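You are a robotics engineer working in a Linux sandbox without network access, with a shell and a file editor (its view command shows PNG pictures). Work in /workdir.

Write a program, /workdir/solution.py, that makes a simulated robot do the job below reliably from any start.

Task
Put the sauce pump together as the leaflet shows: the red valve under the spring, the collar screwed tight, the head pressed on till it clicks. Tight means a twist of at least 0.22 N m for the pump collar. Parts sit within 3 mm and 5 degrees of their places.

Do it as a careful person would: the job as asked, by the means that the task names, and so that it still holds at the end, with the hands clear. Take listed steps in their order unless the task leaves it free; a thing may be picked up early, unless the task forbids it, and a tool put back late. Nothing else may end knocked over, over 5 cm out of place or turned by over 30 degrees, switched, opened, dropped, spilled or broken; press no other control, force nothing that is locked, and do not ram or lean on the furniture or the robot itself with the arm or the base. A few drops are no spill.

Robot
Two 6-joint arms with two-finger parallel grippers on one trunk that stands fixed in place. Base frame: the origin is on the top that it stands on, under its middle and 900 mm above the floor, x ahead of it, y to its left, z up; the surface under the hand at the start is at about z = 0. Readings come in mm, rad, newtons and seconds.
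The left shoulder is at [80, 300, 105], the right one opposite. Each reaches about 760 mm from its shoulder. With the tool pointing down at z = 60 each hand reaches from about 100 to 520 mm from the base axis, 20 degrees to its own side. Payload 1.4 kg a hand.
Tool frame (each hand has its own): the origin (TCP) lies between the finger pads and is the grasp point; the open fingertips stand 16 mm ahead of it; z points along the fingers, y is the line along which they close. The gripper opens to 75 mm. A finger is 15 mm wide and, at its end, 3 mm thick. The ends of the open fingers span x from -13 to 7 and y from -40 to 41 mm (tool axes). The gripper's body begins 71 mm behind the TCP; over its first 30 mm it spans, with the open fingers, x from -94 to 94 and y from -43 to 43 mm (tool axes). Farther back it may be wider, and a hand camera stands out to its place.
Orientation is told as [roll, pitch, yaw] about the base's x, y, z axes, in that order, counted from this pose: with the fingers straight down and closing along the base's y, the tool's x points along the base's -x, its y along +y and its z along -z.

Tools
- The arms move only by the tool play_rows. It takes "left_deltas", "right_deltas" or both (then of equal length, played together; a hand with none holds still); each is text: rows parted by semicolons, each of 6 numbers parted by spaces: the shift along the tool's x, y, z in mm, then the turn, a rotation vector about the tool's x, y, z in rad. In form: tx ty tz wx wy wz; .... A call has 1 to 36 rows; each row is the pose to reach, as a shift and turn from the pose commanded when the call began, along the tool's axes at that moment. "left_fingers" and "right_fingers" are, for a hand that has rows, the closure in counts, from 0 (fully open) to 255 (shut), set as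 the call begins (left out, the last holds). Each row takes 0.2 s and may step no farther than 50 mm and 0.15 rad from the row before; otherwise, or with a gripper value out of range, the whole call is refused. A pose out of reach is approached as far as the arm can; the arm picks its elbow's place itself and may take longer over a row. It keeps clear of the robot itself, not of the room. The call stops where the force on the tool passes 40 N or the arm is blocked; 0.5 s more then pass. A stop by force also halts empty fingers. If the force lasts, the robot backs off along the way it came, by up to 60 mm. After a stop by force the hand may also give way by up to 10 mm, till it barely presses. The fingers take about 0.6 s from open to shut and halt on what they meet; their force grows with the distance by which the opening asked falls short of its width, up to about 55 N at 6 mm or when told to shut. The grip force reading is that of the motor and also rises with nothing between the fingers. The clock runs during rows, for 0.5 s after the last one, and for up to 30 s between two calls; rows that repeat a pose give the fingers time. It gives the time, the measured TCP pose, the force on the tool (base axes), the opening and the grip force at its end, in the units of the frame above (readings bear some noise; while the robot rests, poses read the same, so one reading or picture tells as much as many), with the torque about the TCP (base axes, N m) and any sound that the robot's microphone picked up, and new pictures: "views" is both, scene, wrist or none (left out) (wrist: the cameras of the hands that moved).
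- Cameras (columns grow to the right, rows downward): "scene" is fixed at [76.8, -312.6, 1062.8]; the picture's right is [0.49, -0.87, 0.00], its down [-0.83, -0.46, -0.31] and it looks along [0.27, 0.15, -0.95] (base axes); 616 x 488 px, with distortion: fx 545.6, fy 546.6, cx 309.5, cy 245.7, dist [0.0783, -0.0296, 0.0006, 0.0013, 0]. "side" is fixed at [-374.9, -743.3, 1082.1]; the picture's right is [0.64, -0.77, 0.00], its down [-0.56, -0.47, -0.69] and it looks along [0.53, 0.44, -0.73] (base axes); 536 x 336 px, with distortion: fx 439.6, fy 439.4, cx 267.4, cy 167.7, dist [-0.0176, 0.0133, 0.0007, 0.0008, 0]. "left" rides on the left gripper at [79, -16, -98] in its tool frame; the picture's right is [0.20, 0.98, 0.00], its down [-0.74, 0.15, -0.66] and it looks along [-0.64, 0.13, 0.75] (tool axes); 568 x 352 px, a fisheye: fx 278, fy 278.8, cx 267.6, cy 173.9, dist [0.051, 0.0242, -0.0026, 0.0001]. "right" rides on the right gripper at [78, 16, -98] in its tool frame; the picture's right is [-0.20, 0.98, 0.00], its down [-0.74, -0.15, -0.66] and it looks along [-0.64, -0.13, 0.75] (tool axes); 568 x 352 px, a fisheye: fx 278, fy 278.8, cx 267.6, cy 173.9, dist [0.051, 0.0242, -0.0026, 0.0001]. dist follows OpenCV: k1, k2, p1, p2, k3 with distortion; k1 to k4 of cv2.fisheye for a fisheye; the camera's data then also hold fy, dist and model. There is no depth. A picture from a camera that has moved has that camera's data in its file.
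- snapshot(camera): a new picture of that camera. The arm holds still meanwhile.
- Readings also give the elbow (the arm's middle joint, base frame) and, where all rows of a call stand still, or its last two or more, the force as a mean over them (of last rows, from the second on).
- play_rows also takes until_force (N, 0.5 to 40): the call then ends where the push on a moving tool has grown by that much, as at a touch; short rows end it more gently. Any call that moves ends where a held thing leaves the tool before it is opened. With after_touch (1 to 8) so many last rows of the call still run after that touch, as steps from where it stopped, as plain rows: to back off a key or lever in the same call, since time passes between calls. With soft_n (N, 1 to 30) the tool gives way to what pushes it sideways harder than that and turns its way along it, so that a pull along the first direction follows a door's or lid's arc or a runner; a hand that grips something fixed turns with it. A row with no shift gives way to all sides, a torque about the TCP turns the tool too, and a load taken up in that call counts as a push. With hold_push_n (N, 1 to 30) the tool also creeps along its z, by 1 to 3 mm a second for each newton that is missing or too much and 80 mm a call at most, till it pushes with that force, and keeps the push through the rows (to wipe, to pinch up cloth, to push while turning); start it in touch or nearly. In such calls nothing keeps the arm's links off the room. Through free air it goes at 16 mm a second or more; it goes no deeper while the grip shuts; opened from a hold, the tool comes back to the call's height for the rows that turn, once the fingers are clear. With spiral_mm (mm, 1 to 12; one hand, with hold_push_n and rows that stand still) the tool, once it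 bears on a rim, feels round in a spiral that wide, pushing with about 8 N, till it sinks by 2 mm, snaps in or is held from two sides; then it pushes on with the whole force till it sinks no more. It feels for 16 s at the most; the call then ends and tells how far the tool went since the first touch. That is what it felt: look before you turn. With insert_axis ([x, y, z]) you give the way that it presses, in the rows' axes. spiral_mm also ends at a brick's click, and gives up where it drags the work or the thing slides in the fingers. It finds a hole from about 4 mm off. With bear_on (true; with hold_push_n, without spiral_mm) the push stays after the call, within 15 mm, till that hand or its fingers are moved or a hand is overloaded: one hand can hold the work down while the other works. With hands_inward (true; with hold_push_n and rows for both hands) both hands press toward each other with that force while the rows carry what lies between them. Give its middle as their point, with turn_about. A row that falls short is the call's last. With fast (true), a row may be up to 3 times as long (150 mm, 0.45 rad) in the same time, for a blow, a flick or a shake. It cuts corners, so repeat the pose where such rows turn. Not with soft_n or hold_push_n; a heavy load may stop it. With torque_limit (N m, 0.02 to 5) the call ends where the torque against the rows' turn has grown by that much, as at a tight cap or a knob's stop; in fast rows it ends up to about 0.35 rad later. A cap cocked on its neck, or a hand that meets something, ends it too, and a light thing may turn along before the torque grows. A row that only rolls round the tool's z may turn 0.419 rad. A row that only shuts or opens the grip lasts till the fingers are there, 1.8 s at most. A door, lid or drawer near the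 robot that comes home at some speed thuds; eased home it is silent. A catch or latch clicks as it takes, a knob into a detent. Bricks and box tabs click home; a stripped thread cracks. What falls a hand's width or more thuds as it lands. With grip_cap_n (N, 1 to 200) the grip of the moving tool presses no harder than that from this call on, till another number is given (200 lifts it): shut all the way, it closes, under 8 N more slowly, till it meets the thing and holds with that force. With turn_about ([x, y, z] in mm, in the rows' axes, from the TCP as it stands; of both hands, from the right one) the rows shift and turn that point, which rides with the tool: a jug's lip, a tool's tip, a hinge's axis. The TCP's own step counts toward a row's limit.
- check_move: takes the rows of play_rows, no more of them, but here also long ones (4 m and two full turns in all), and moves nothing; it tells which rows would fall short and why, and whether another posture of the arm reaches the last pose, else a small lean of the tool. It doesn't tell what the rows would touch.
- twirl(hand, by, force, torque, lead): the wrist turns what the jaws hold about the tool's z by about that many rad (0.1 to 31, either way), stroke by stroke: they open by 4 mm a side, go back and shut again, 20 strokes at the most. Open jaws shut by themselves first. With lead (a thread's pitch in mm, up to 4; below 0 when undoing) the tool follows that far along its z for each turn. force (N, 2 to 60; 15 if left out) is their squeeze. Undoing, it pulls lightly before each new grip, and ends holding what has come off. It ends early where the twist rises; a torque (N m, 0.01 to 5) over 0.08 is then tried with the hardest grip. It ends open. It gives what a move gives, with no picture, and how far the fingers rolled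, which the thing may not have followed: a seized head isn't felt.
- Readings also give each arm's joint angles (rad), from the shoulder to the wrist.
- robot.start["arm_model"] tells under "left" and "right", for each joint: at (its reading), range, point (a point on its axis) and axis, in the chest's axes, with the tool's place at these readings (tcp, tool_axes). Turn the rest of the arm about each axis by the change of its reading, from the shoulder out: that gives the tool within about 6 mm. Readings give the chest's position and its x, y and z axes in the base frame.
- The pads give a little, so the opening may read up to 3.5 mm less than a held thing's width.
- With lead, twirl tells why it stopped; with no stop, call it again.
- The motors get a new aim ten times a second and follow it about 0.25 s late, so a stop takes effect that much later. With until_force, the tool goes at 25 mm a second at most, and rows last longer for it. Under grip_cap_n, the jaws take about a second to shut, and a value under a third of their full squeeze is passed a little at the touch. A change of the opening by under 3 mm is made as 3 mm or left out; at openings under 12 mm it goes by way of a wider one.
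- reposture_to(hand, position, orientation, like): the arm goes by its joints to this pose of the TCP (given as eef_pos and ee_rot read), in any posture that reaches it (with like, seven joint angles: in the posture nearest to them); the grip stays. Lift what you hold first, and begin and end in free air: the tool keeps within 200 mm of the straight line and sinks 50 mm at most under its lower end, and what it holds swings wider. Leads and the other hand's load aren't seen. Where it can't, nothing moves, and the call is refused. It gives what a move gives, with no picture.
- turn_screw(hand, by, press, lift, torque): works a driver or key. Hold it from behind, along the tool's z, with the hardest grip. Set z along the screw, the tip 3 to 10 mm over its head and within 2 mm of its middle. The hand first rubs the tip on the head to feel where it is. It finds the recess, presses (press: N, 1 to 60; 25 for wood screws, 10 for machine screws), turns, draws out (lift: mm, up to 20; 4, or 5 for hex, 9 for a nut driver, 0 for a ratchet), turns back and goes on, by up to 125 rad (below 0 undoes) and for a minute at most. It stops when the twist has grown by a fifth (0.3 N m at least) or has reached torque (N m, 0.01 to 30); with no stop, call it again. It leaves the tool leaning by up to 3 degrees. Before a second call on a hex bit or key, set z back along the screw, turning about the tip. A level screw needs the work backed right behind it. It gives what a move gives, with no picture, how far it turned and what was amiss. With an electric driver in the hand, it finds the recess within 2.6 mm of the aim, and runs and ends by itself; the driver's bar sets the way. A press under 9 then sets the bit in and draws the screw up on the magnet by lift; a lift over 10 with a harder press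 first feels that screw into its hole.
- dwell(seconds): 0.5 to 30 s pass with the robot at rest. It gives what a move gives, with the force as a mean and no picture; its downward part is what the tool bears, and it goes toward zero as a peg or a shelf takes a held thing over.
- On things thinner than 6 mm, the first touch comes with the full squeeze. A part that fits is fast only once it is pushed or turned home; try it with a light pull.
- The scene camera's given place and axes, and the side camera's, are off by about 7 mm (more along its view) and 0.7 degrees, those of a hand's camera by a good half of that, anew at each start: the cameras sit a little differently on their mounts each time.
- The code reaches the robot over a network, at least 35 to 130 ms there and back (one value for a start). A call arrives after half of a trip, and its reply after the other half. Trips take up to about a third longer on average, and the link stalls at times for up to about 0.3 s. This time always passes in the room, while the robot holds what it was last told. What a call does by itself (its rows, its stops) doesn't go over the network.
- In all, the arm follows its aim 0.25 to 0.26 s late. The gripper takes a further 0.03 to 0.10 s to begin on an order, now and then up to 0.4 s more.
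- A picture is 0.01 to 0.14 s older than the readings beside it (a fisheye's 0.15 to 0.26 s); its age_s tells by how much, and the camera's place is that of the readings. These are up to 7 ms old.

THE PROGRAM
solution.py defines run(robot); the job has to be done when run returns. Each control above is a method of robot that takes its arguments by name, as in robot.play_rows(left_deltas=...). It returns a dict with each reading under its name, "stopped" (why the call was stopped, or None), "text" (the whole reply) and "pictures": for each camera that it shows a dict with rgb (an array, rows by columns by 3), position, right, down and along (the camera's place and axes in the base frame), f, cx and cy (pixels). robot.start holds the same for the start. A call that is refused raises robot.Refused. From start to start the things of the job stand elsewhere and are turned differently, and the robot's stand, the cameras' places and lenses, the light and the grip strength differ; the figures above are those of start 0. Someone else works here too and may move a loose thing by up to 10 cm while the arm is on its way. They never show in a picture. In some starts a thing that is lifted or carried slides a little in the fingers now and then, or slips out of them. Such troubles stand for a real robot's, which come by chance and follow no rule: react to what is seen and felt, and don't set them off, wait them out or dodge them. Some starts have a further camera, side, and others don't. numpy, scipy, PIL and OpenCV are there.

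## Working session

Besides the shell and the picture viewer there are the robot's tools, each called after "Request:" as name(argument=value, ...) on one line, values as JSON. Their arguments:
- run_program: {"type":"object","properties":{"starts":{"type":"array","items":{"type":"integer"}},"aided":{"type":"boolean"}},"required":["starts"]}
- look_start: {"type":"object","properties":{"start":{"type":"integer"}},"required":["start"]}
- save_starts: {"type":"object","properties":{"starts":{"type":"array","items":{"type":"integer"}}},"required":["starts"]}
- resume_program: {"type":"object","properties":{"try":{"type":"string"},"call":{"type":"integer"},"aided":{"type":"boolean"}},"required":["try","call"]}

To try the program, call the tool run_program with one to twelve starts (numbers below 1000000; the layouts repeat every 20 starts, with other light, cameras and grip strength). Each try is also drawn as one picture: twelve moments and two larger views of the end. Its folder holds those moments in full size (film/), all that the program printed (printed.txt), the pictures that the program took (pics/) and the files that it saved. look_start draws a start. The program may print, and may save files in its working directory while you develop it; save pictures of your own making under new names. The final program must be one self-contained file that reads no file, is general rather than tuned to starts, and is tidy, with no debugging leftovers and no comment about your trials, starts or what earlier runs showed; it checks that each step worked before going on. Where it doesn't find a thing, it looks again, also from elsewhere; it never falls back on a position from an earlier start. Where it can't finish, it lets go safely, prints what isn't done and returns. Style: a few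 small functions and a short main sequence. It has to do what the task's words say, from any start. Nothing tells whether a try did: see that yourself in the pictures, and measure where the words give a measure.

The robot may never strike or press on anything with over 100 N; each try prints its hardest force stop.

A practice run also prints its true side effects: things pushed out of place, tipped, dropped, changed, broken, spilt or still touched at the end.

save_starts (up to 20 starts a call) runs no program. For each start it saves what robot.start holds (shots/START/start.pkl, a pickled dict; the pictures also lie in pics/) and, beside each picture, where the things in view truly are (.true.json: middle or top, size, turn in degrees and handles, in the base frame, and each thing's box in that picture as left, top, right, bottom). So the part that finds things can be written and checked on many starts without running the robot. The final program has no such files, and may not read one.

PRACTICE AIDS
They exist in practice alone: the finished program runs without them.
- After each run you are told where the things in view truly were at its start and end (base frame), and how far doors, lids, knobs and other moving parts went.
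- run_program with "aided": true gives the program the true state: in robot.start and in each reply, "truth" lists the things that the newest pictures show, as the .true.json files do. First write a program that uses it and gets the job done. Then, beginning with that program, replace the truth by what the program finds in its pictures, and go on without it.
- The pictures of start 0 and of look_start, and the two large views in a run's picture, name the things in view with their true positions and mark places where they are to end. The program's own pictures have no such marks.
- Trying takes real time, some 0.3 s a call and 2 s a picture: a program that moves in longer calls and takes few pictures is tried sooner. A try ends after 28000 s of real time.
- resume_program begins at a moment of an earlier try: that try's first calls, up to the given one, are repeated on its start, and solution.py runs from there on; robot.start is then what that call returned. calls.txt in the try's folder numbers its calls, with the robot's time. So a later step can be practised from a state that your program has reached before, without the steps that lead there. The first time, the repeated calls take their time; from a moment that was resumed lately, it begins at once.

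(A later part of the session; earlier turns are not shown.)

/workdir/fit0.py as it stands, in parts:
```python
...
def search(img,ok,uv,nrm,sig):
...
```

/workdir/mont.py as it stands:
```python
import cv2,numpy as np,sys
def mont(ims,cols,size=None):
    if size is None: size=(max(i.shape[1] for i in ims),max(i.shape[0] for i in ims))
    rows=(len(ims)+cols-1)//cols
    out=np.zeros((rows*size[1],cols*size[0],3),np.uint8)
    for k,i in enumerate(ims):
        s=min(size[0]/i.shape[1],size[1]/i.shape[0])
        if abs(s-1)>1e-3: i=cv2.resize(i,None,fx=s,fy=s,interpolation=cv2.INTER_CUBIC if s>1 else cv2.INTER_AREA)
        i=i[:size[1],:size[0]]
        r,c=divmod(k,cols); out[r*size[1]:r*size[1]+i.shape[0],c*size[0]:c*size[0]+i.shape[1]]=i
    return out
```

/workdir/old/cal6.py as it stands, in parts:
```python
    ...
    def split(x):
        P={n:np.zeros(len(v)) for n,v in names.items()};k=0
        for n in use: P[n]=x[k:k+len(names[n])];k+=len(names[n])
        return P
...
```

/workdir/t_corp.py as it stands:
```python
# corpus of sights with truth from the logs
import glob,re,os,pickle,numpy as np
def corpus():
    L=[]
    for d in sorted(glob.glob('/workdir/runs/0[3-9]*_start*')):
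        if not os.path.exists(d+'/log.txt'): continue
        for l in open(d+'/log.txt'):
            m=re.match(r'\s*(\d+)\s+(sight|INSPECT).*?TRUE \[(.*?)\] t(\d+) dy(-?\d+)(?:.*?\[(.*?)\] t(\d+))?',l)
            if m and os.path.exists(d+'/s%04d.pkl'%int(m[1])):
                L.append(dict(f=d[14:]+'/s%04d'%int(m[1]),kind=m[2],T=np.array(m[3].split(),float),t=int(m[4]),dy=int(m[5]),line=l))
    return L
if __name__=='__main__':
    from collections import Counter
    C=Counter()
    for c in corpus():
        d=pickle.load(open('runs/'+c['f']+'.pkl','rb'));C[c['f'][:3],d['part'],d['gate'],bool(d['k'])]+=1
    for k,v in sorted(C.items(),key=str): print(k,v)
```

```bash
cd /workdir; cat lg.sh; for s in 205 209 211; do echo == $s; awk '/MOUNT head/{f=1} f' runs/048_start$s/log.txt | grep -v -E "find |refit|arrive" | cut -c1-200 | sed 's/  */ /g'; done
```

```text
#!/bin/bash
# lg.sh run from to
awk -v a=$2 -v b=$3 '$1>=a && $1<=b' runs/$1*/log.txt | grep -v "${4:-find \|refit\|shares\|located\|arrive\|twist\|NOT ALL}" | sed 's/  */ /g; s/\. / /g; s/\.\]/]/g; s/\[ /[/g' | cut -c1-170
== 205
 749 MOUNT head cpu 130 t 1346 mem 271
 749 BRING
 749 plan head False right score 30.17 lean 62 h 14 end t30 [ 468. -347. 18.] t29 y-19 err [-2. 0.7 -3.5] T t27 y-24
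 757 approach right head 0.33 [0.8 2.9 1.1]
 763 closed 32.50 34.00
 764 SET_DOWN
 776 lower f5 left 5.8 maxF 6 [ 0.8 -0.2 2.2] off [0.5 0.1]
 807 located head [352. -57. 24.] t0 y101 err [ 1.3 0.1 -0.4] T t0 y100
 807 BRING
 807 plan head True right score 17.46 lean 35 h 14 end t0 [352. -57. 24.] t0 y101 err [ 1.3 0.1 -0.4] T t0 y100
 810 approach right head 0.28 [0.8 0.8 0.2]
 813 closed 33.00 34.00
 820 watch d249 down 21 off-y 4
 822 sight plunger 0.39/0.43 at [-3.7 4.3 18.1] t2.3 y-4.6 dp [-0.9 -0. 1.4] dt [ 2.3 -2.2 -0.1] TRUE [ -5. 1. 215.] t0 dy0 tt0.9 [ 0. -1. 102.] t1 dy134
 826 sight plunger 0.36/0.44 at [ 1.8 -0.8 3.4] t0.1 y1.8 dp [-0.1 -0.2 0.1] dt [-0.6 1.4 0. ] TRUE [ 3. -3. 200.] t2 dy5 tt1.2 [ 0. -1. 102.] t1 dy134
 830 sight plunger 0.35/0.47 at [-2.6 0.3 3.2] t0.3 y-0.9 dp [-0. 0. 0.] dt [ 1. -0.5 0.5] TRUE [ -2. -3. 200.] t2 dy2 tt1.7 [ 0. -1. 102.] t1 dy134
 833 sight plunger 0.36/0.47 at [-0.9 -0.2 4.1] t0.5 y-0.0 dp [-0.1 -0.3 0.1] dt [ 0.1 -0.1 0.1] TRUE [ 0. -3. 201.] t2 dy2 tt2.1 [ 0. -1. 102.] t1 dy134
 843 lower f15 left 4.2 maxF 16 [-2. 1.4 -2.1] off [2.9 0.6]
 845 sight plunger 0.38/0.48 at [ 0.6 1.4 -4.4] t1.2 y-1.2 dp [-0.3 -0.2 0.2] dt [ 1.7 -1.5 -0.2] TRUE [ 2. -1. 193.] t3 dy2 tt2.4 [ 2. -1. 102.] t2 dy134
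 845 ENTER True
 850 HEARD ['heard: snap'] {'heard': 'snap'}
 852 lower f28 left 13.3 maxF 21 [-3.5 0.1 1. ] off [1.8 1.9]
 854 watch d220 down -1 off-y 2
 856 sight plunger 0.40/0.46 at [ 1.1 1.2 -7.7] t2.2 y-2.6 dp [ 0. -0.4 0.2] dt [1. 1.7 0.5] TRUE [ 5. 0. 190.] t3 dy4 tt2.8 [ 3. 0. 102.] t3 dy136
 859 sight plunger 0.40/0.46 at [ 0.1 0.1 -7.7] t0.7 y-1.4 dp [ 0.1 -0.3 -0. ] dt [-0.1 -0.1 0.3] TRUE [ 4. -1. 189.] t1 dy7 tt3.0 [ 2. -1. 102.] t2 dy138
 862 sight plunger 0.38/0.46 at [-0.2 -0.3 -7.5] t0.8 y-0.9 dp [-0.1 0.1 0.1] dt [-0.2 0.1 -0.1] TRUE [ 4. -2. 189.] t2 dy9 tt3.1 [ 2. -1. 102.] t2 dy140
 866 watch d250 down 20 off-y 2
 868 INSPECT 0.42/0.44 [ 1.2 -0.4 189.6] t0.1 y2.4 TRUE [ 0. -1. 190.] t2 dy9 L [ 1. 0. 94.] t0 dy0 crock 63.] t0 y99 err [ 2.1 -0.6 0.6] T t0 y98
 879 LID 0.51/0.35 [ 1.3 -0.1 95.4] t1.4 y-0.8 TRUE [ 1. 0. 94.] t0 dy0 stand 62.] t0 y99 err [-0.2 -1.5 0.4] T t0 y98
 879 DONE t 1623
 882 END lid [ 1. 0. 94.] t0 dy0; barrel [ 1. -1. 34.] t0 dy-81; valve [ 1. 0. 40.] t0 dy97; spring [ 1. 1. 56.] t0 dy22; plunger [ 1. 0. 102.] t0 dy140; collar [ 1. 0. 108.] t0 dy-128; first
 882 FREE_HANDS
 890 END lid [ 1. 0. 94.] t0 dy0; barrel [ 1. -1. 34.] t0 dy-81; valve [ 1. 0. 40.] t0 dy97; spring [ 1. 1. 56.] t0 dy22; plunger [ 1. 0. 102.] t0 dy140; collar [ 1. 0. 108.] t0 dy-128; first
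== 209
1030 MOUNT head cpu 178 t 1651 mem 422
1030 BRING
1030 plan head False right score 39.10 lean 25 h 14 end t0 [ 218. -278. 24.] t0 y-146 err [-0.2 -0.6 -0.4] T t0 y-146
1036 approach right head 0.59 [1. 3.3 2.3]
1039 closed 32.90 34.00
1040 SET_DOWN
1053 lower f5 left 7.5 maxF 7 [ 0.1 -3.6 0.6] off [-0.6 -2.3]
1070 located head [265. 177. 24.] t2 y152 err [ 0.6 -0.2 -0.2] T t0 y152
1070 BRING
1070 plan head True right score 17.50 lean 35 h 14 end t0 [265. 177. 24.] t2 y152 err [ 0.6 -0.2 -0.2] T t0 y152
1073 approach right head 0.35 [-0.1 3.1 2.2]
1077 closed 32.80 34.00
1083 watch d253 down 17 off-y 2
1085 sight plunger 0.43/0.43 at [ 3.5 -1.1 17.1] t0.9 y-4.3 dp [-0.3 -0.1 0.4] dt [-1.8 1.1 0.2] TRUE [ 1. -2. 215.] t2 dy1 tt0.1 [ -1. -1. 102.] t2 dy136
1089 sight plunger 0.44/0.47 at [1. 1.3 4.9] t0.5 y3.2 dp [ 0.1 -0.4 0.1] dt [-0.6 -0.6 -0.2] TRUE [ -1. 0. 203.] t2 dy6 tt0.3 [ -1. -1. 102.] t2 dy136
1093 sight plunger 0.45/0.47 at [ 0.7 -1.8 4.8] t0.7 y-3.3 dp [-0.1 -0.2 0.1] dt [-0.4 0.6 0.1] TRUE [ -2. -3. 203.] t2 dy1 tt0.4 [ -1. -1. 102.] t2 dy136
1097 sight plunger 0.45/0.46 at [0.3 1.3 4.5] t0.5 y1.1 dp [-0. -0.3 0.2] dt [ 0. -0.9 -0.1] TRUE [ -2. 0. 202.] t2 dy6 tt0.4 [ -1. -1. 102.] t2 dy136
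1107 HEARD ['heard: snap'] {'heard': 'snap'}
1109 lower f15 left 1.7 maxF 17 [-2.5 -1.7 0.9] off [4.5 3.1]
1111 sight plunger 0.42/0.46 at [ 2.8 1.8 -8.4] t1.3 y-0.3 dp [-0.2 -0.2 0. ] dt [3.4 2. 1.1] TRUE [ 3. 3. 190.] t3 dy5 tt0.5 [ 2. 1. 102.] t3 dy136
1111 ENTER True
1114 lower f7 left 11.9 maxF 9 [-1.7 -1.8 4.4] off [-0.2 0.3]
1116 watch d219 down -2 off-y 5
1118 sight plunger 0.38/0.40 at [ 3.1 1.3 -8.8] t1.7 y0.0 dp [ 0.2 -0.4 0.2] dt [-0.6 0.1 -0.7] TRUE [ 4. 3. 190.] t3 dy5 tt0.9 [ 2. 2. 102.] t3 dy136
1122 sight plunger 0.39/0.44 at [-0.3 0.8 -8.4] t2.2 y0.0 dp [ 0. 0.5 -0. ] dt [-0.3 0.1 0.6] TRUE [ -0. 2. 190.] t2 dy5 tt1.0 [ 0. 1. 102.] t1 dy136
1126 sight plunger 0.41/0.46 at [-0.1 -0. -8.5] t0.7 y-0.2 dp [ 0.1 -0.2 -0.1] dt [ 0.1 -1.3 0. ] TRUE [ -0. 1. 189.] t2 dy5 tt0.8 [ 0. 0. 102.] t1 dy136
1130 watch d218 down 19 off-y 1
1132 INSPECT 0.43/0.51 [ 1. -1. 189.1] t1.4 y3.5 TRUE [ 1. -0. 189.] t1 dy5 L [ 1. 1. 94.] t0 dy0 crock . 65.] t0 y99 err [3.7 1.5 3.2] T t0 y98
1132 PUSH_AGAIN
1138 approach right head 0.41 [ 0.2 1. -0.9]
1141 closed 32.50 34.00
1147 lower f7 left 12.5 maxF 8 [-0.1 -0.6 -2.4] off [1.4 2.8]
1150 watch d217 down -3 off-y 10
1152 sight plunger 0.41/0.43 at [ 1.1 1. -8.3] t0.4 y-2.4 dp [-0. -0.1 0.5] dt [0. 0.8 0.4] TRUE [ 2. 2. 190.] t2 dy3 tt1.6 [ 1. 1. 102.] t2 dy134
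1156 sight plunger 0.42/0.42 at [ 0.5 0.8 -8.4] t0.9 y0.7 dp [-0. -0.3 0.1] dt [ 0.2 -0.8 -0.1] TRUE [ 1. 2. 189.] t2 dy6 tt1.7 [ 1. 2. 102.] t1 dy137
1160 watch d220 down 19 off-y 4
1162 INSPECT 0.45/0.43 [ 0.9 -0.3 188.8] t0.8 y3.0 TRUE [ -0. 0. 190.] t2 dy6 L [ 1. 1. 94.] t0 dy0 crock . 66.] t0 y99 err [3.3 2. 3.6] T t0 y98
1175 LID 0.49/0.46 [ 1.5 0.6 96.4] t1.5 y-0.5 TRUE [ 1. 1. 94.] t0 dy0 stand 64.] t0 y99 err [ 1.1 -1.2 2. ] T t0 y98
1175 DONE t 1893
1178 END lid [ 1. 1. 94.] t0 dy0; barrel [ 1. 0. 34.] t0 dy-106; valve [ 1. 0. 40.] t0 dy59; spring [ 2. 0. 56.] t0 dy-114; plunger [ 0. 0. 102.] t0 dy137; collar [ 1. 1. 108.] t0 dy-12; fir
1178 FREE_HANDS
1186 END lid [ 1. 1. 94.] t0 dy0; barrel [ 1. 0. 34.] t0 dy-106; valve [ 1. 0. 40.] t0 dy59; spring [ 2. 0. 56.] t0 dy-114; plunger [ 0. 0. 102.] t0 dy137; collar [ 1. 1. 108.] t0 dy-12; fir
== 211
 701 MOUNT head cpu 123 t 1201 mem 263
 701 BRING
 701 plan head False right score 39.33 lean 15 h 14 end t0 [ 196. -285. 28.] t0 y-73 err [-1.2 -0.8 4.4] T t0 y-74
 707 approach right head 0.47 [-0.9 -0.7 -2. ]
 711 closed 32.80 34.00
 712 SET_DOWN
 724 lower f5 left 7.2 maxF 15 [ 2.3 -2.1 9.8] off [-0.1 -0.1]
 733 located head [ 267. -250. 25.] t4 y151 err [-0.9 -1.2 1.4] T t0 y152
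 733 BRING
 733 plan head True right score 17.84 lean 35 h 14 end t0 [ 267. -250. 25.] t4 y151 err [-0.9 -1.2 1.4] T t0 y152
 736 approach right head 0.43 [ 1.1 2.2 -0.1]
 739 closed 32.70 34.00
 745 watch d187 down 22 off-y 0
 747 sight plunger 0.34/0.46 at [-1.3 -0.1 19.5] t1.0 y-1.2 dp [0.4 0.4 1.4] dt [-1. -0.2 0. ] TRUE [ -3. -3. 218.] t4 dy2 tt0.8 [ -1. -1. 102.] t1 dy-180
 751 sight plunger 0.39/0.49 at [0.8 2.4 6.1] t1.2 y0.6 dp [-0.1 -0.1 0.4] dt [ 0.2 -1.1 -0.5] TRUE [ -2. -0. 204.] t4 dy3 tt1.4 [ -1. -1. 102.] t1 dy-180
 754 sight plunger 0.38/0.50 at [-0.4 1. 4.6] t1.2 y0.7 dp [-0. -0.2 0.3] dt [ 0. -0. 0.2] TRUE [ -2. -2. 203.] t4 dy3 tt1.6 [ -1. -1. 102.] t1 dy-180
 763 lower f15 left 3.9 maxF 15 [-0.6 0.4 0.8] off [1.4 2.2]
 765 sight plunger 0.38/0.50 at [ 1.1 1.1 -5. ] t1.5 y1.1 dp [ 0. -0.3 0.2] dt [1.3 1. 0.2] TRUE [ 1. -0. 193.] t4 dy3 tt1.8 [ 1. 0. 102.] t1 dy-180
 765 ENTER True
 769 HEARD ['heard: snap'] {'heard': 'snap'}
 771 lower f28 left 12.9 maxF 16 [-1.2 -0.9 1.5] off [1.2 0. ]
 774 watch d247 down -3 off-y 16
 776 sight plunger 0.37/0.42 at [ 1.7 1.3 -8.3] t2.1 y-0.9 dp [0.1 0.2 0.1] dt [ 1.2 -0.6 0.4] TRUE [ 2. 0. 190.] t4 dy2 tt1.8 [ 1. 1. 102.] t2 dy179
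 780 sight plunger 0.35/0.43 at [ 0.3 -0.3 -8.3] t0.1 y-0.1 dp [ 0.1 -0.1 0. ] dt [-0.8 -0.5 -0.4] TRUE [ 2. -2. 190.] t2 dy3 tt2.2 [ 1. -1. 102.] t2 dy-179
 784 watch d220 down 19 off-y 1
 786 INSPECT 0.48/0.53 [ 0.7 -1. 188.9] t2.6 y3.0 TRUE [ -1. -0. 190.] t3 dy3 L [ 0. 0. 94.] t0 dy0 crock 64.] t0 y120 err [3.7 0.4 1.9] T t0 y120
 799 LID 0.51/0.51 [-0.6 -1.5 96.1] t1.4 y-1.9 TRUE [ 0. 0. 94.] t0 dy0 stand 3.] t0 y122 err [ 1. -1.2 0.7] T t0 y120
 799 DONE t 1376
 802 END lid [ 0. 0. 94.] t0 dy0; barrel [ 0. 0. 34.] t0 dy-44; valve [ 0. 0. 40.] t0 dy-20; spring [ 1. 0. 56.] t180 dy-9; plunger [ 0. 0. 102.] t0 dy-179; collar [ 0. 0. 108.] t0 dy-84; fi
 802 FREE_HANDS
 810 END lid [ 0. 0. 94.] t0 dy0; barrel [ 0. 0. 34.] t0 dy-44; valve [ 0. 0. 40.] t0 dy-20; spring [ 1. 0. 56.] t180 dy-9; plunger [ 0. 0. 102.] t0 dy-179; collar [ 0. 0. 108.] t0 dy-84; fi
```

```bash
cd /workdir && python - <<'E'
from dev import *
d='runs/048_start205/'
L=[cv2.imread(d+f) for f in ('s0830_head.jpg','s0856_head.jpg','s0862_head.jpg','s0868_head.jpg','s0879_LID.jpg')]+[cv2.imread('runs/048_start209/s1162_head.jpg')]
cv2.imwrite('/tmp/a.png',mont(L,2))
E
```

```text
(no output)
```

View /tmp/a.png

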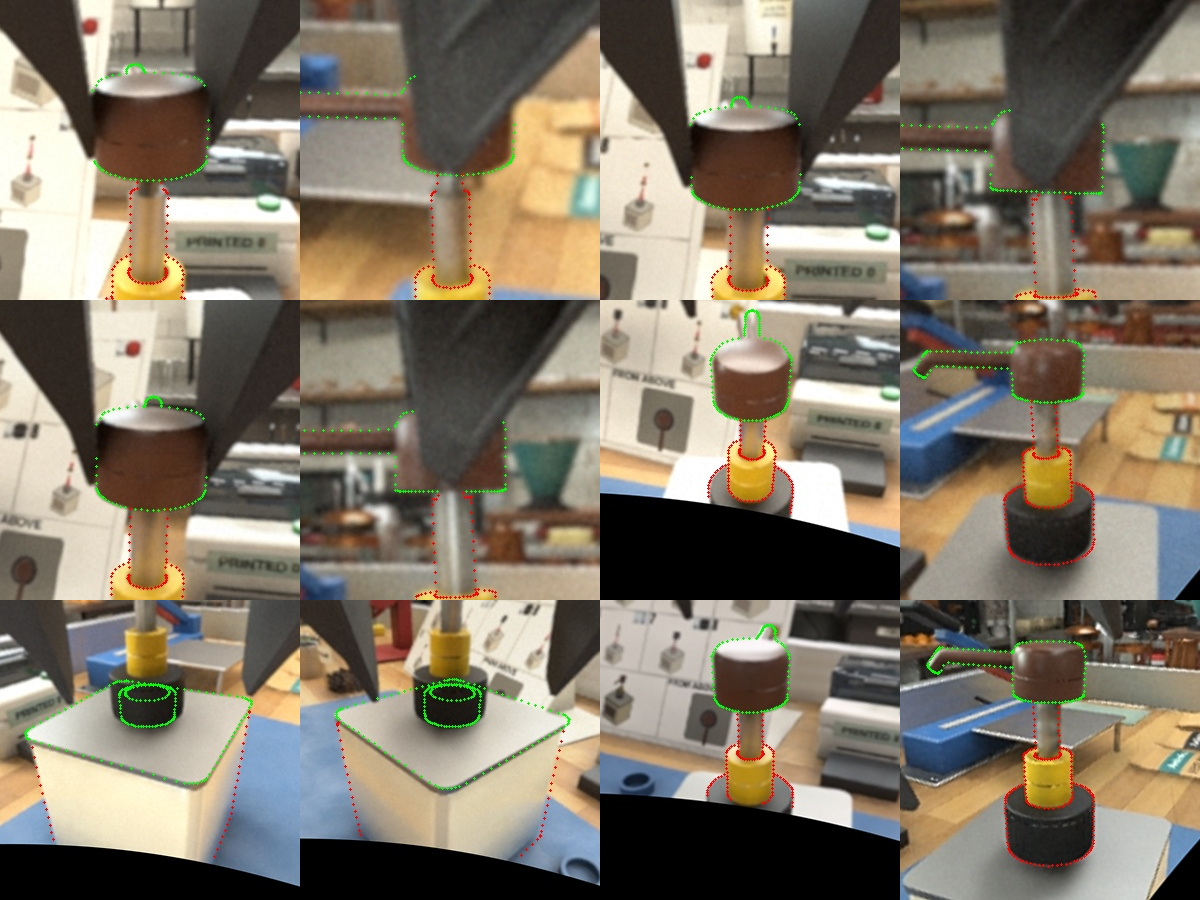

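```bash
cd /workdir && awk '/MOUNT valve/{f=1} /MOUNT first/{f=0} f' runs/048_start202/log.txt | grep -v -E "find |refit|arrive|twist" | cut -c1-175 | sed 's/  */ /g; s/\. / /g; s/\[ /[/g' | head -90
```

```text
 335 MOUNT valve cpu 107 t 665 mem 240
 335 BRING
 335 plan valve True left score 15.09 lean 25 h 17 end t0 [412 248 22.] t0 y90 err [-0.8 -1 1.7] T t0 y77
 341 approach left valve 0.62 [0.2 0 -0 ]
 345 closed 18.80 21.00
 352 watch d291 down 32 off-y 0
 354 sight barrel 0.43/0.51 at [-3.8 -5.8 15.8] t0.9 dp [-0.2 0.4 -0.8] dt [1.2 -1.2 -1.3] TRUE [-5 6 145.] t2 dy-15 
 358 sight barrel 0.37/0.52 at [1.3 1.7 5.1] t0.7 dp [0.2 -0.1 -0.3] dt [-0.6 0.2 -0.4] TRUE [1 -1 134.] t2 dy-13 
 361 sight barrel 0.38/0.51 at [-0 0.3 4.4] t0.8 dp [0.3 -0.2 0.1] dt [0.4 -0.7 0 ] TRUE [0 0 134.] t2 dy-13 
 368 lower f13 left 2.3 maxF 14 [-0.2 0.3 -2.4] off [1.3 1.2]
 370 sight barrel 0.06/0.52 0.06/0.51 at [0.2 0.5 -4.8] t0.6 dp [0 0 0.] dt [1.2 0.9 0.2] TRUE [0 0 125.] t1 dy-13 L [0 0 94.] t0 dy-1
 370 ENTER True
 377 lower f16 left 4.1 maxF 19 [0.3 1.1 -2.3] off [-0.2 0.2]
 379 MOUNT spring cpu 111 t 726 mem 240
 379 BRING
 379 plan spring True right score 14.74 lean 25 h 42 end t0 [434 -102 35.] t0 y90 err [0.9 -0.1 -0.4] T t0 y-26
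 386 approach right spring 0.44 [-1.2 0.7 0.3]
 390 closed 18.60 20.00
 397 watch d250 down 19 off-y 2
 399 sight barrel 0.32/0.54 at [-3.2 2 20.8] t1.5 dp [1.8 1.4 0.1] dt [0.3 0.4 0.9] TRUE [1 3 151.] t2 dy-69 
 403 sight barrel 0.34/0.54 at [-1.1 1.1 16.1] t0.8 dp [0.9 0.6 -0.6] dt [-0.9 0.3 0.3] TRUE [0 0 147.] t1 dy-67 
 406 sight barrel 0.32/0.52 at [0.7 0.6 16.2] t1.5 dp [0.5 0.2 0 ] dt [-0.3 0.3 -0 ] TRUE [-1 -2 148.] t1 dy-67 
 415 lower f15 left 8.1 maxF 15 [-0.5 -0.2 2.1] off [0.3 -0.6]
 417 sight barrel 0.33/0.53 at [0.8 -1 -1.1] t0.4 dp [-0.6 -0.3 0.1] dt [0.4 -1.4 -0.8] TRUE [-2 -1 130.] t1 dy-67 L [0 1 94.] t0 dy-1
 417 ENTER False
 422 sight barrel 0.31/0.52 at [-0.1 3 3.5] t0.5 dp [-0.1 0.2 -0 ] dt [-1.4 0.9 0.3] TRUE [2 -1 135.] t1 dy-67 
 425 sight barrel 0.32/0.53 at [-1.2 0.5 5.3] t0.9 dp [0 0.1 0.3] dt [-0.2 -0.1 0.1] TRUE [0 0 137.] t0 dy-66 
 428 sight barrel 0.31/0.52 at [-0.1 -0.2 4.9] t1.0 dp [-0.1 -0.4 0.6] dt [0.6 -0.1 0.1] TRUE [-1 0 136.] t1 dy-66 
 437 lower f17 left 8.6 maxF 19 [0.6 2 0.8] off [3 -0.5]
 439 sight barrel 0.28/0.51 0.29/0.52 at [-1.7 1 -1.5] t1.0 dp [-0.1 0 0 ] dt [1.5 -1.6 0.1] TRUE [0 0 130.] t2 dy-65 L [0 1 94.] t0 dy-1
 439 ENTER False
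 444 sight barrel 0.29/0.51 0.31/0.52 at [-0.2 -0.2 5.4] t0.6 dp [0.2 -0.5 0.4] dt [-1.2 0.9 -0.3] TRUE [0 -1 136.] t3 dy-66 
 454 lower f19 left 7.2 maxF 19 [1.3 2.1 3.2] off [2.6 6.5]
 456 sight barrel 0.23/0.51 0.24/0.49 at [-5.2 2.3 -3.1] t1.3 dp [-0.4 -0.9 -0.5] dt [-1.8 1.6 -0.2] TRUE [2 2 129.] t10 dy-58 L [0 1 94.] t0 dy-1
 456 ENTER False
 461 sight barrel 0.29/0.51 0.32/0.52 at [3.1 -0.1 4 ] t1.9 dp [-1.1 -1.6 0.3] dt [0.7 -0.1 -0.2] TRUE [-2 -3 135.] t12 dy-56 
 465 sight barrel 0.34/0.53 at [0.4 -0.6 4.5] t0.8 dp [-0.6 -0.6 0.4] dt [0.4 -0.5 0.1] TRUE [-1 0 136.] t10 dy-58 
 473 lower f21 left 7.8 maxF 22 [0.2 2.2 0.5] off [2.4 3.9]
 475 sight barrel 0.27/0.52 0.30/0.51 at [-4.2 1.3 -1.9] t0.3 dp [-0.4 -0.5 0.1] dt [-0.2 -0.1 -0.3] TRUE [1 3 129.] t13 dy-55 L [0 1 94.] t0 dy-1
 475 ENTER False
 479 sight barrel 0.29/0.50 0.28/0.51 at [1.3 -1.4 4.7] t1.9 dp [-0.4 -0.5 0.1] dt [0.6 0.6 0.4] TRUE [-2 0 136.] t14 dy-55 
 483 sight barrel 0.31/0.52 at [-1.5 -0.9 3.8] t0.6 dp [0.2 -0.1 -0 ] dt [0.4 -0.7 0.2] TRUE [-1 2 136.] t13 dy-54 
 500 lower f21 left 6.4 maxF 22 [-0.3 -1.7 -0.5] off [8.4 9 ]
 502 sight barrel 0.30/0.49 0.30/0.49 at [-11.3 5.6 -3.8] t4.1 dp [-0.5 -0.6 0.4] dt [-1.5 1.8 0.6] TRUE [4 5 130.] t20 dy-52 L [0 0 94.] t0 dy-1
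 502 ENTER False
 507 sight barrel 0.23/0.51 0.28/0.50 at [3.2 -3.5 3.7] t1.0 dp [-0.6 -1 0.3] dt [1.3 -0.6 -0.2] TRUE [-8 -4 138.] t24 dy-53 
 510 sight barrel 0.24/0.52 0.27/0.51 at [0.3 -1.7 6.2] t0.8 dp [0.1 -0.1 -0.2] dt [0.3 -0.5 0.1] TRUE [-5 -2 141.] t24 dy-53 
 513 sight barrel 0.23/0.51 0.19/0.51 at [1.9 -1.8 5.1] t1.9 dp [-0.5 -0.9 0.2] dt [-0.3 -0.3 -0.3] TRUE [-4 -3 138.] t24 dy-53 
 517 sight barrel 0.20/0.50 0.23/0.50 at [0.9 -0.3 5.8] t0.4 dp [-0.5 -0.6 0.8] dt [0.1 0.3 -0.1] TRUE [-2 -2 139.] t22 dy-51 
 530 lower f21 left 0.2 maxF 17 [0.9 1.7 1.8] off [10.7 10.7]
 532 sight barrel 0.23/0.48 0.22/0.50 at [-10.9 6.3 -10.7] t4.0 dp [-1.9 -2.2 -0.9] dt [-1 0.8 -0 ] TRUE [3 3 128.] t40 dy-49 L [0 0 94.] t0 dy-1
 532 ENTER True
 545 lower f29 left -0.3 maxF 14 [0.5 0.9 6.3] off [17.3 16.1]
 547 MOUNT plunger cpu 126 t 905 mem 267
 547 BRING
 547 plan plunger True right score 18.01 lean 25 h 58 end t0 [386 -111 59.] t0 y90 err [-0.9 -0.5 -0.5] T t0 y-90
 553 approach right plunger 0.28 [0.9 2.8 2.6]
 559 closed 11.00 12.00
 565 watch d285 down 29 off-y 0
 567 sight barrel 0.28/0.52 0.29/0.53 at [2.1 -1.9 20.6] t0.7 dp [-0.1 -1.1 -0 ] dt [-0.7 -1.5 0 ] TRUE [-5 -1 148.] t1 dy-106 
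 570 sight barrel 0.28/0.54 0.28/0.54 at [2.6 -0 16.6] t1.6 dp [0.4 -0.4 0.2] dt [0.1 0.5 0.4] TRUE [-3 -2 146.] t1 dy-106 
 574 sight barrel 0.28/0.52 0.28/0.52 at [-2.5 -1 20 ] t0.1 dp [0 -0.1 0.3] dt [0.5 -1.3 -0.3] TRUE [-2 2 148.] t1 dy-104 
 577 sight barrel 0.29/0.53 0.30/0.53 at [-0.5 -0.8 17.6] t0.5 dp [0.4 -0.3 0.3] dt [-0.1 0.2 0.1] TRUE [-3 0 146.] t1 dy-105 
 592 lower f25 left 0.0 maxF 22 [0.8 2.6 0.2] off [1.7 -1.1]
 594 sight barrel 0.20/0.52 0.21/0.51 at [0.1 0.2 -10.1] t1.4 dp [-0.1 -0.4 -0.1] dt [0.7 -0.6 -0 ] TRUE [-2 -2 118.] t2 dy-106 L [-1 0 94.] t0 dy0
 594 ENTER True
 607 lower f33 left -0.7 maxF 22 [-1.2 -0.7 3.4] off [0.2 1.7]
 611 watch d225 down 32 off-y 3
 613 INSPECT 0.16/0.54 0.17/0.54 [-0.1 -0.2 102.9] t1.5 y75.2 TRUE [-1 -2 88.] t2 dy-105 L [-1 -1 94.] t0 dy0 crock 7.] t0 y-17 err [1.5 -0.9 4.5] T t0 y-17
 626 LID 0.42/0.44 [1.3 -0 96 ] t1.1 y1.0 TRUE [-1 -1 94.] t0 dy0 stand 4.] t0 y-18 err [0.6 -1.9 2.4] T t0 y-17
 626 MOUNT collar cpu 135 t 1016 mem 270
 626 BRING
 626 plan collar True right score 16.92 lean 45 h 17 end t0 [223 -133 27.] t0 y90 err [0 -2.1 1.9] T t0 y99
 629 approach right collar 0.46 [-1.8 1.7 1.4]
 634 closed 44.80 46.00
 641 watch d250 down 20 off-y 6
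 643 sight plunger 0.39/0.14 0.39/0.15 at [-0.4 1.6 37.7] t1.3 dp [0.6 0.2 0.9] dt [-0.1 -1 -0.1] TRUE [-1 -3 211.] t2 dy36 tt0.8 [-1 -2 88.] t1 dy-105
 647 sight plunger 0.26/0.20 0.27/0.20 at [0.3 -0.2 4.2] t0.4 dp [0 -0 0.1] dt [0.8 0.2 -0 ] TRUE [-1 -3 177.] t1 dy38 tt1.1 [-1 -2 88.] t1 dy-105
 652 lower f7 left -0.0 maxF 1 [-0.8 1 0.8] off [0.7 -1.1]
 654 sight plunger 0.41/0.12 0.43/0.06 at [-0.6 0 -20.2] t2.3 dp [0.2 0.1 -0.4] dt [0.9 -0.7 -0.2] TRUE [-1 -2 153.] t2 dy38 tt1.5 [-1 -2 88.] t1 dy-105
 654 ENTER True
 658 sight barrel 0.42/0.42 at [0.7 -0.3 2.8] t0.9 dp [0 0 -2.6] dt [0.8 1.4 -0.7] TRUE [0 -1 133.] t1 dy37 
 661 sight barrel 0.38/0.41 at [-0.1 0.5 5.3] t1.2 dp [0.4 0.1 0.3] dt [1.3 0.4 0.8] TRUE [1 0 136.] t1 dy37 
 665 lower f7 left 6.1 maxF 10 [-1.8 -2.6 1.4] off [1.3 0.5]
 666 wiggle (3.5,) [1.7 0.6 0.6] [-0.3 -2.3 0.9]
 670 lower f7 left 5.9 maxF 8 [-3.7 -1 6 ] off [0.9 0.2]
 671 wiggle (5,) [0.3 1 1 ] [-0.5 -1.3 2.2]
 675 lower f7 left 6.5 maxF 7 [-2.2 -2.5 2.8] off [1.1 0.1]
 677 sight barrel 0.39/0.41 at [-3.6 3.3 -0.3] t0.5 dp [-0 -0.2 0.9] dt [1.2 0.6 -0.4] TRUE [6 3 130.] t0 dy36 L [1 0 94.] t0 dy0
 677 ENTER False
```

```bash
cd /workdir && python - <<'E'
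from dev import *
d='runs/048_start202/'
L=[cv2.imread(d+'s0%d_spring.jpg'%n) for n in (406,428,439,465,483,517)]
cv2.imwrite('/tmp/a.png',mont(L,2))
E
cat t_s.py
```

```text
# replay saved sights: python t_s.py eval [filter] | python t_s.py run n n ...
from exp import *
from t_corp import corpus
def load(f):
    d=pickle.load(open('/workdir/runs/%s.pkl'%f,'rb'));V=[mkview(v) for v in d['views']]
    b=Bench.__new__(Bench);b.parts=pump_parts();b.crock=b.parts['crock'];b.views=V
    for n,p in d['poses'].items(): b.parts[n].pose=p
    b.fitted=[b.parts[n] for n in d['fitted']];return b,V,d
hook(dev,'fit_pair',lambda r,V,*a,**k:S.R.append(r))
def redo(f,pic=False):
    b,V,d=load(f);part=b.parts[d['part']];tool=V[0].hands[V[0].camera][0];held=d['gate'] is not None;S.R=[]
    arm=type('A',(),dict(name=0,hold=d['hold'],load=part if held else None,pose=lambda s:tool))()
    dev.both_views=lambda *a:list(V);dev.watch=lambda *a:0;ok=''
    try: dev.sight(b,arm,part.gates[d['gate']],**d['k']) if held else dev.inspect(b,arm,part)
    except Trouble as e: ok=str(e)
    im=None
    if pic:
        t=b.parts[part.gates[d['gate']].target] if held else b.parts[part.gates[-1].target];m,_,cov=landmark(b,t);cov=[c for c in cov if c is not part]
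        c=place(t.pose@shift(part.gates[d['gate']].other*Z))+5*Z if held else place(part.pose@shift(part.length*Z/2))
        V[1].move_to(S.cam)
        im=mont([overlay(v,[part,m],c,80 if part.name=='lid' else 46 if held else 70,300,cov) for v in V],2)
    return b,part,d,ok,im
_mv=View.move_to
def mv(v,p): S.cam=v.pose;_mv(v,p)
View.move_to=mv
def one(c):
    t0=time.process_time()
    try: b,p,d,ok,_=redo(c['f'])
    except IndexError: return None
    L=inv(b.crock.pose)@p.pose;e=centre(p)-place(b.crock.pose)-[0,0,p.length/2]-c['T']
    if p.name=='head': e-=24*p.pose[:3,0]
    m=re.search(r'at \[(.*?)\] t([\d.]+)',c['line'])
    return dict(c,part=p.name,gate=d['gate'],ent=bool(d['k']),e=e,tilt=tilt(p.pose)/DEG,ok=ok,sc=[[round(float(s),2) for _,s in r] for r in S.R],cpu=time.process_time()-t0,old=m and float(m[2]))
import re
if __name__=='__main__':
    if sys.argv[1]=='eval':
        from multiprocessing import Pool
        C=[c for c in corpus() if re.search(sys.argv[2],c['f'])];N=sys.argv[3].split(',') if len(sys.argv)>3 else None
        def keep(c):
            d=pickle.load(open('runs/'+c['f']+'.pkl','rb'));return (N is None or d['part'].split()[-1] in N) and (d['gate'] is None)==('INSP' in os.environ)
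        R=[r for r in Pool(2).map(one,[c for c in C if keep(c)],4) if r];pickle.dump(R,open('v/eval.pkl','wb'))
        for k in sorted({(r['part'],r['gate'],r['ent']) for r in R},key=str):
            Q=[r for r in R if (r['part'],r['gate'],r['ent'])==k];E=np.array([r['e'] for r in Q]);xy=norm(E[:,:2],axis=1);dt=np.array([r['tilt']-r['t'] for r in Q])
            print(k,len(Q),'xy med %.1f p90 %.1f max %.1f | z mean %.1f sd %.1f | tilt med %.1f max %.1f | trouble %d wide %d cpu %.1f'%(np.median(xy),np.quantile(xy,.9),xy.max(),E[:,2].mean(),E[:,2].std(),np.median(abs(dt)),abs(dt).max(),sum(bool(r['ok']) for r in Q),sum(len(r['sc'])>1 for r in Q),np.mean([r['cpu'] for r in Q])))
    else:
        I=[]
        for n in sys.argv[2:]:
            f=n if '/' in n else sys.argv[1]+'/s%04d'%int(n);b,p,d,ok,im=redo(f,True);I.append(im);print(f,p.name,[[round(float(s),2) for _,s in r] for r in S.R],ok)
        cv2.imwrite('v/a.jpg',mont(I,2))
```

View /tmp/a.png

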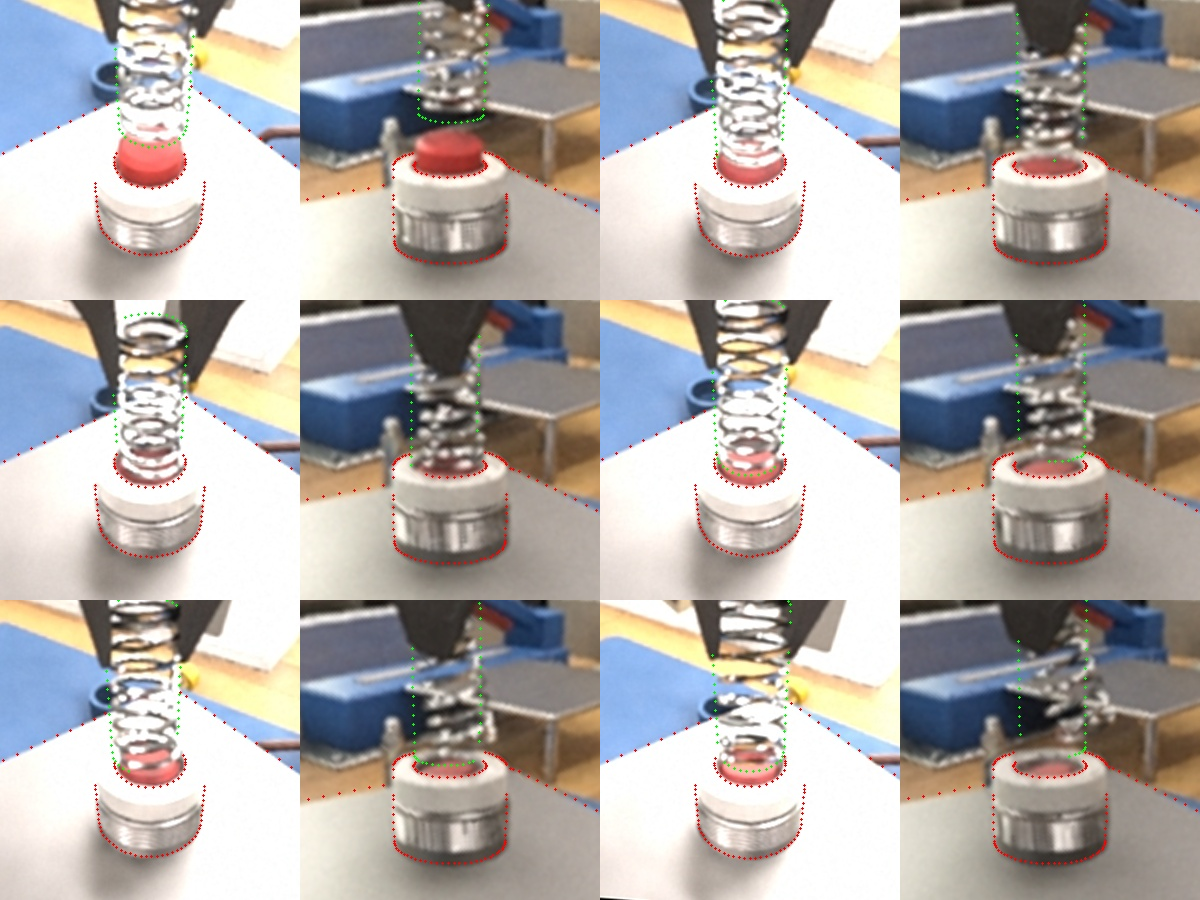

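```bash
cd /workdir && cat > t_att.py <<'E'
# all attempts at the barrel's mouth: grip height, force, drift, outcome, true tilt before/after
import re,glob,sys,numpy as np
name=sys.argv[1]
for d in sorted(glob.glob('runs/04[5-9]_*')+glob.glob('runs/05*_*')):
    T=open(d+'/log.txt').read();m=re.search(r'MOUNT %s(.*?)(MOUNT|$)'%name,T,re.S)
    if not m: continue
    out=[];pre=None;low=[];h=None
    for l in m[1].split('\n'):
        if (p:=re.search(r'plan \w+ True \w+ score \S+ lean (\d+) h (\d+)',l)): out.append('[l%s h%s]'%(p[1],p[2]))
        if (p:=re.search(r'watch d(\d+) down (-?\d+)',l)) and out and out[-1][0]=='[': out.append('w%s/%s'%(p[1],p[2]))
        if (p:=re.search(r'sight \w+ (\S+).*? at \[(.*?)\] t([\d.]+).*?TRUE \[(.*?)\] t(\d+)',l)):
            cur=(np.array(p[2].split(),float),int(p[5]))
            if not low: pre=cur
        if (p:=re.search(r'lower f(\d+) left (\S+) maxF (\d+).*off \[(.*?)\]',l)): low.append((int(p[3]),np.hypot(*np.array(p[4].split(),float))))
        if 'ENTER' in l and low:
            out.append('%s F%d d%.0f o%.0f t%d>%d'%('OK' if 'True' in l else 'x',max(a for a,_ in low),low[-1][1],np.hypot(*cur[0][:2]),pre[1],cur[1]));low=[]
        if 'BRING' in l or 'PUSH_AGAIN' in l: 
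            if low: out.append('dn F%d d%.0f'%low[-1])
            low=[]
    if low: out.append('dn F%d d%.0f'%low[-1])
    print(d[14:],' | '.join(out))
E
python t_att.py spring; echo; python t_att.py plunger
```

```text
143 dn F12 d2 | [l25 h42] | w187/35 | OK F10 d1 o0 t180>180 | dn F23 d2
144 [l25 h42] | w187/28 | OK F18 d2 o1 t0>1 | dn F23 d1
147 [l35 h42] | w193/30 | x F15 d1 o2 t2>2 | OK F12 d1 o1 t1>1 | dn F22 d2
148 [l25 h42] | w248/20 | x F22 d2 o2 t1>1 | x F18 d2 o2 t2>3 | OK F11 d1 o2 t1>1 | dn F22 d1
149 [l25 h42] | w222/29 | OK F21 d8 o6 t2>9 | dn F22 d2 | dn F24 d3 | dn F22 d2
153 [l25 h42] | w291/31 | x F15 d1 o2 t2>3 | x F19 d1 o3 t2>3 | OK F15 d1 o0 t3>4 | dn F23 d2
156 [l25 h42] | w250/31 | OK F15 d1 o1 t1>1 | dn F23 d1
160 dn F7 d2 | [l35 h42] | w219/21 | x F29 d7 o5 t1>0 | x F17 d4 o5 t1>1 | x F19 d9 o11 t2>3 | x F21 d2 o2 t3>5 | x F22 d3 o2 t5>5 | x F24 d2 o2 t5>6 | x F33 d3 o3 t6>7 | OK F13 d1 o1 t5>5 | dn F20 d3
161 [l45 h42] | w218/31 | x F19 d4 o4 t0>1 | x F17 d0 o2 t1>2 | OK F10 d0 o1 t3>2 | dn F24 d3
162 dn F5 d3 | [l55 h42] | w247/27 | OK F10 d2 o3 t2>1 | dn F24 d3
165 dn F16 d2 | [l55 h42] | w224/30 | x F17 d22 o22 t1>4 | x F19 d14 o13 t1>1 | OK F14 d3 o1 t1>1 | dn F20 d3
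171 dn F9 d1 | [l35 h42] | w250/19 | OK F2 d1 o1 t180>180 | dn F1 d3
174 dn F6 d0 | [l35 h42] | w251/32 | x F17 d5 o5 t1>1 | OK F15 d1 o1 t1>1 | dn F26 d3
175 [l25 h42] | w249/32 | OK F10 d2 o0 t1>0 | dn F30 d3
177 dn F5 d2 | [l55 h42] | [l55 h42] | [l55 h42] | w186/31 | x F17 d1 o4 t3>3 | OK F10 d2 o3 t6>4 | dn F29 d3
178 [l35 h42] | w221/31 | x F18 d7 o6 t2>4 | OK F11 d4 o3 t2>2 | dn F24 d1
179 dn F19 d2 | [l55 h42] | w198/29 | x F17 d6 o6 t3>2 | x F17 d1 o3 t4>3 | x F18 d2 o2 t1>2 | OK F15 d0 o1 t4>0 | dn F30 d4 | dn F30 d1 | dn F29 d4 | [l55 h42] | w198/29 | x F15 d2 o2 t4>4 | OK F1 d1 o1 t2>2 | dn F25 d4 | dn F30 d2 | dn F30 d1 | dn F29 d1 | [l55 h42] | w188/31 | x F15 d4 o5 t5>4 | OK F19 d1 o2 t5>5 | dn F23 d3
183 dn F5 d1 | [l55 h42] | dn F7 d2 | [l45 h42] | w293/32 | x F16 d4 o2 t177>175 | x F17 d6 o5 t177>178 | OK F15 d1 o1 t177>177 | dn F20 d1
184 [l25 h42] | w249/19 | x F15 d5 o3 t1>7 | x F19 d14 o7 t6>18 | OK F20 d8 o8 t16>20 | dn F30 d11
186 [l25 h42] | w251/19 | x F15 d3 o3 t2>0 | x F19 d2 o2 t1>1 | OK F21 d3 o1 t2>2 | dn F30 d2
187 [l35 h42] | w290/28 | x F15 d3 o4 t1>1 | OK F15 d3 o2 t2>1 | dn F32 d2
188 [l25 h42] | w251/33 | OK F16 d2 o1 t1>1 | dn F30 d1
189 [l25 h42] | w221/30 | OK F23 d12 o8 t1>12 | dn F30 d1 | dn F30 d5
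190 [l25 h42] | w249/31 | OK F9 d2 o2 t2>1 | dn F30 d1
193 [l25 h42] | w253/32 | OK F14 d2 o1 t1>2 | dn F31 d1
196 [l25 h42] | w222/31 | OK F15 d1 o1 t0>1 | dn F30 d2 | dn F32 d2
200 [l25 h42] | w219/30 | x F16 d1 o2 t3>3 | OK F15 d1 o1 t2>2 | dn F32 d2
201 [l55 h42] | w188/30 | x F16 d10 o12 t0>1 | x F21 d7 o5 t3>4 | OK F13 d2 o2 t4>3 | dn F18 d1
202 [l25 h42] | w250/19 | x F15 d1 o1 t1>1 | x F19 d3 o2 t1>2 | x F19 d7 o6 t3>10 | x F22 d5 o4 t10>13 | x F22 d12 o13 t13>20 | OK F17 d15 o13 t22>40 | dn F14 d24
204 [l25 h42] | w251/32 | OK F10 d2 o2 t1>1 | dn F29 d2
205 [l25 h42] | w251/33 | OK F14 d1 o1 t0>0 | dn F32 d1
209 [l35 h42] | w288/28 | x F15 d1 o2 t1>0 | x F18 d5 o4 t4>2 | x F19 d6 o6 t5>1 | x F21 d10 o7 t3>1 | x F22 d11 o3 t3>6 | dn F5 d1 | [l35 h42] | w223/35 | OK F13 d4 o3 t6>1 | dn F22 d2
211 dn F5 d2 | [l25 h42] | w250/19 | x F16 d4 o3 t178>178 | OK F15 d0 o1 t178>179 | dn F29 d2
212 
214 [l25 h42] | w289/29 | x F19 d7 o6 t1>1 | OK F13 d0 o1 t2>2 | dn F32 d1
217 [l35 h42] | w222/30 | OK F14 d3 o2 t1>2 | dn F25 d4

143 [l25 h58] | w191/31 | OK F20 d1 o2 t0>0 | dn F38 d2
144 [l35 h58] | w189/32 | OK F22 d1 o2 t2>1 | dn F38 d1
147 [l35 h58] | w192/31 | OK F19 d1 o2 t0>1 | dn F34 d2
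148 [l25 h58] | w252/20 | OK F19 d1 o1 t0>1 | dn F33 d3
149 [l25 h58] | w190/30 | OK F26 d3 o2 t1>2 | dn F36 d2
153 [l35 h58] | w191/34 | x F29 d3 o5 t0>1 | OK F22 d2 o2 t1>1 | dn F35 d2
156 [l25 h58] | w251/31 | OK F28 d2 o2 t1>1 | dn F34 d2
160 [l25 h58] | w287/28 | OK F21 d3 o2 t1>1 | dn F34 d2
161 [l25 h58] | w243/31 | OK F21 d1 o1 t1>1 | dn F34 d1
162 [l25 h58] | w219/29 | OK F20 d2 o1 t1>0 | dn F35 d1
165 [l35 h58] | w252/33 | x F31 d3 o2 t1>0 | OK F26 d3 o2 t1>2 | dn F36 d4
171 dn F10 d1 | [l55 h58] | w221/32 | OK F1 d1 o2 t1>1 | dn F1 d4
174 [l25 h58] | w220/31 | OK F21 d1 o1 t1>0 | dn F36 d2
175 [l35 h58] | w249/32 | OK F19 d1 o1 t1>1 | dn F36 d2
177 [l35 h58] | w288/27 | OK F23 d2 o1 t1>1 | dn F35 d4
178 [l25 h58] | w221/28 | OK F22 d1 o1 t1>1 | dn F36 d1
183 [l25 h58] | w249/32 | OK F22 d1 o1 t1>1 | dn F33 d0
186 [l25 h58] | w249/19 | OK F20 d1 o1 t1>0 | dn F34 d2
187 [l35 h58] | w291/28 | x F29 d13 o15 t1>1 | OK F21 d3 o1 t0>0 | dn F34 d3
188 [l25 h58] | w250/33 | OK F21 d1 o1 t0>1 | dn F36 d0
189 [l25 h58] | w219/30 | OK F23 d1 o2 t1>2 | dn F39 d2
190 [l25 h58] | w219/30 | OK F22 d2 o1 t1>1 | dn F34 d2
193 [l25 h58] | w247/32 | OK F20 d1 o1 t0>1 | dn F35 d1
196 [l25 h58] | w222/31 | OK F22 d1 o1 t1>2 | dn F37 d1
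200 [l35 h58] | w220/31 | x F31 d7 o9 t1>3 | OK F25 d2 o2 t1>2 | dn F35 d3
201 [l25 h58] | w286/28 | OK F23 d2 o1 t1>2 | dn F35 d2
202 [l25 h58] | w285/29 | OK F22 d2 o0 t1>2 | dn F22 d2
204 [l35 h58] | w250/33 | OK F21 d1 o1 t1>0 | dn F37 d3
205 [l35 h58] | w253/33 | OK F22 d2 o2 t2>1 | dn F38 d2
209 [l25 h58] | w250/31 | OK F28 d4 o2 t1>1 | dn F36 d1
211 [l25 h58] | w291/27 | OK F21 d1 o1 t1>1 | dn F34 d3
214 [l25 h58] | w288/29 | OK F23 d1 o2 t1>1 | dn F33 d3
217 [l35 h58] | w292/32 | OK F24 d2 o0 t0>2 | dn F33 d5
```

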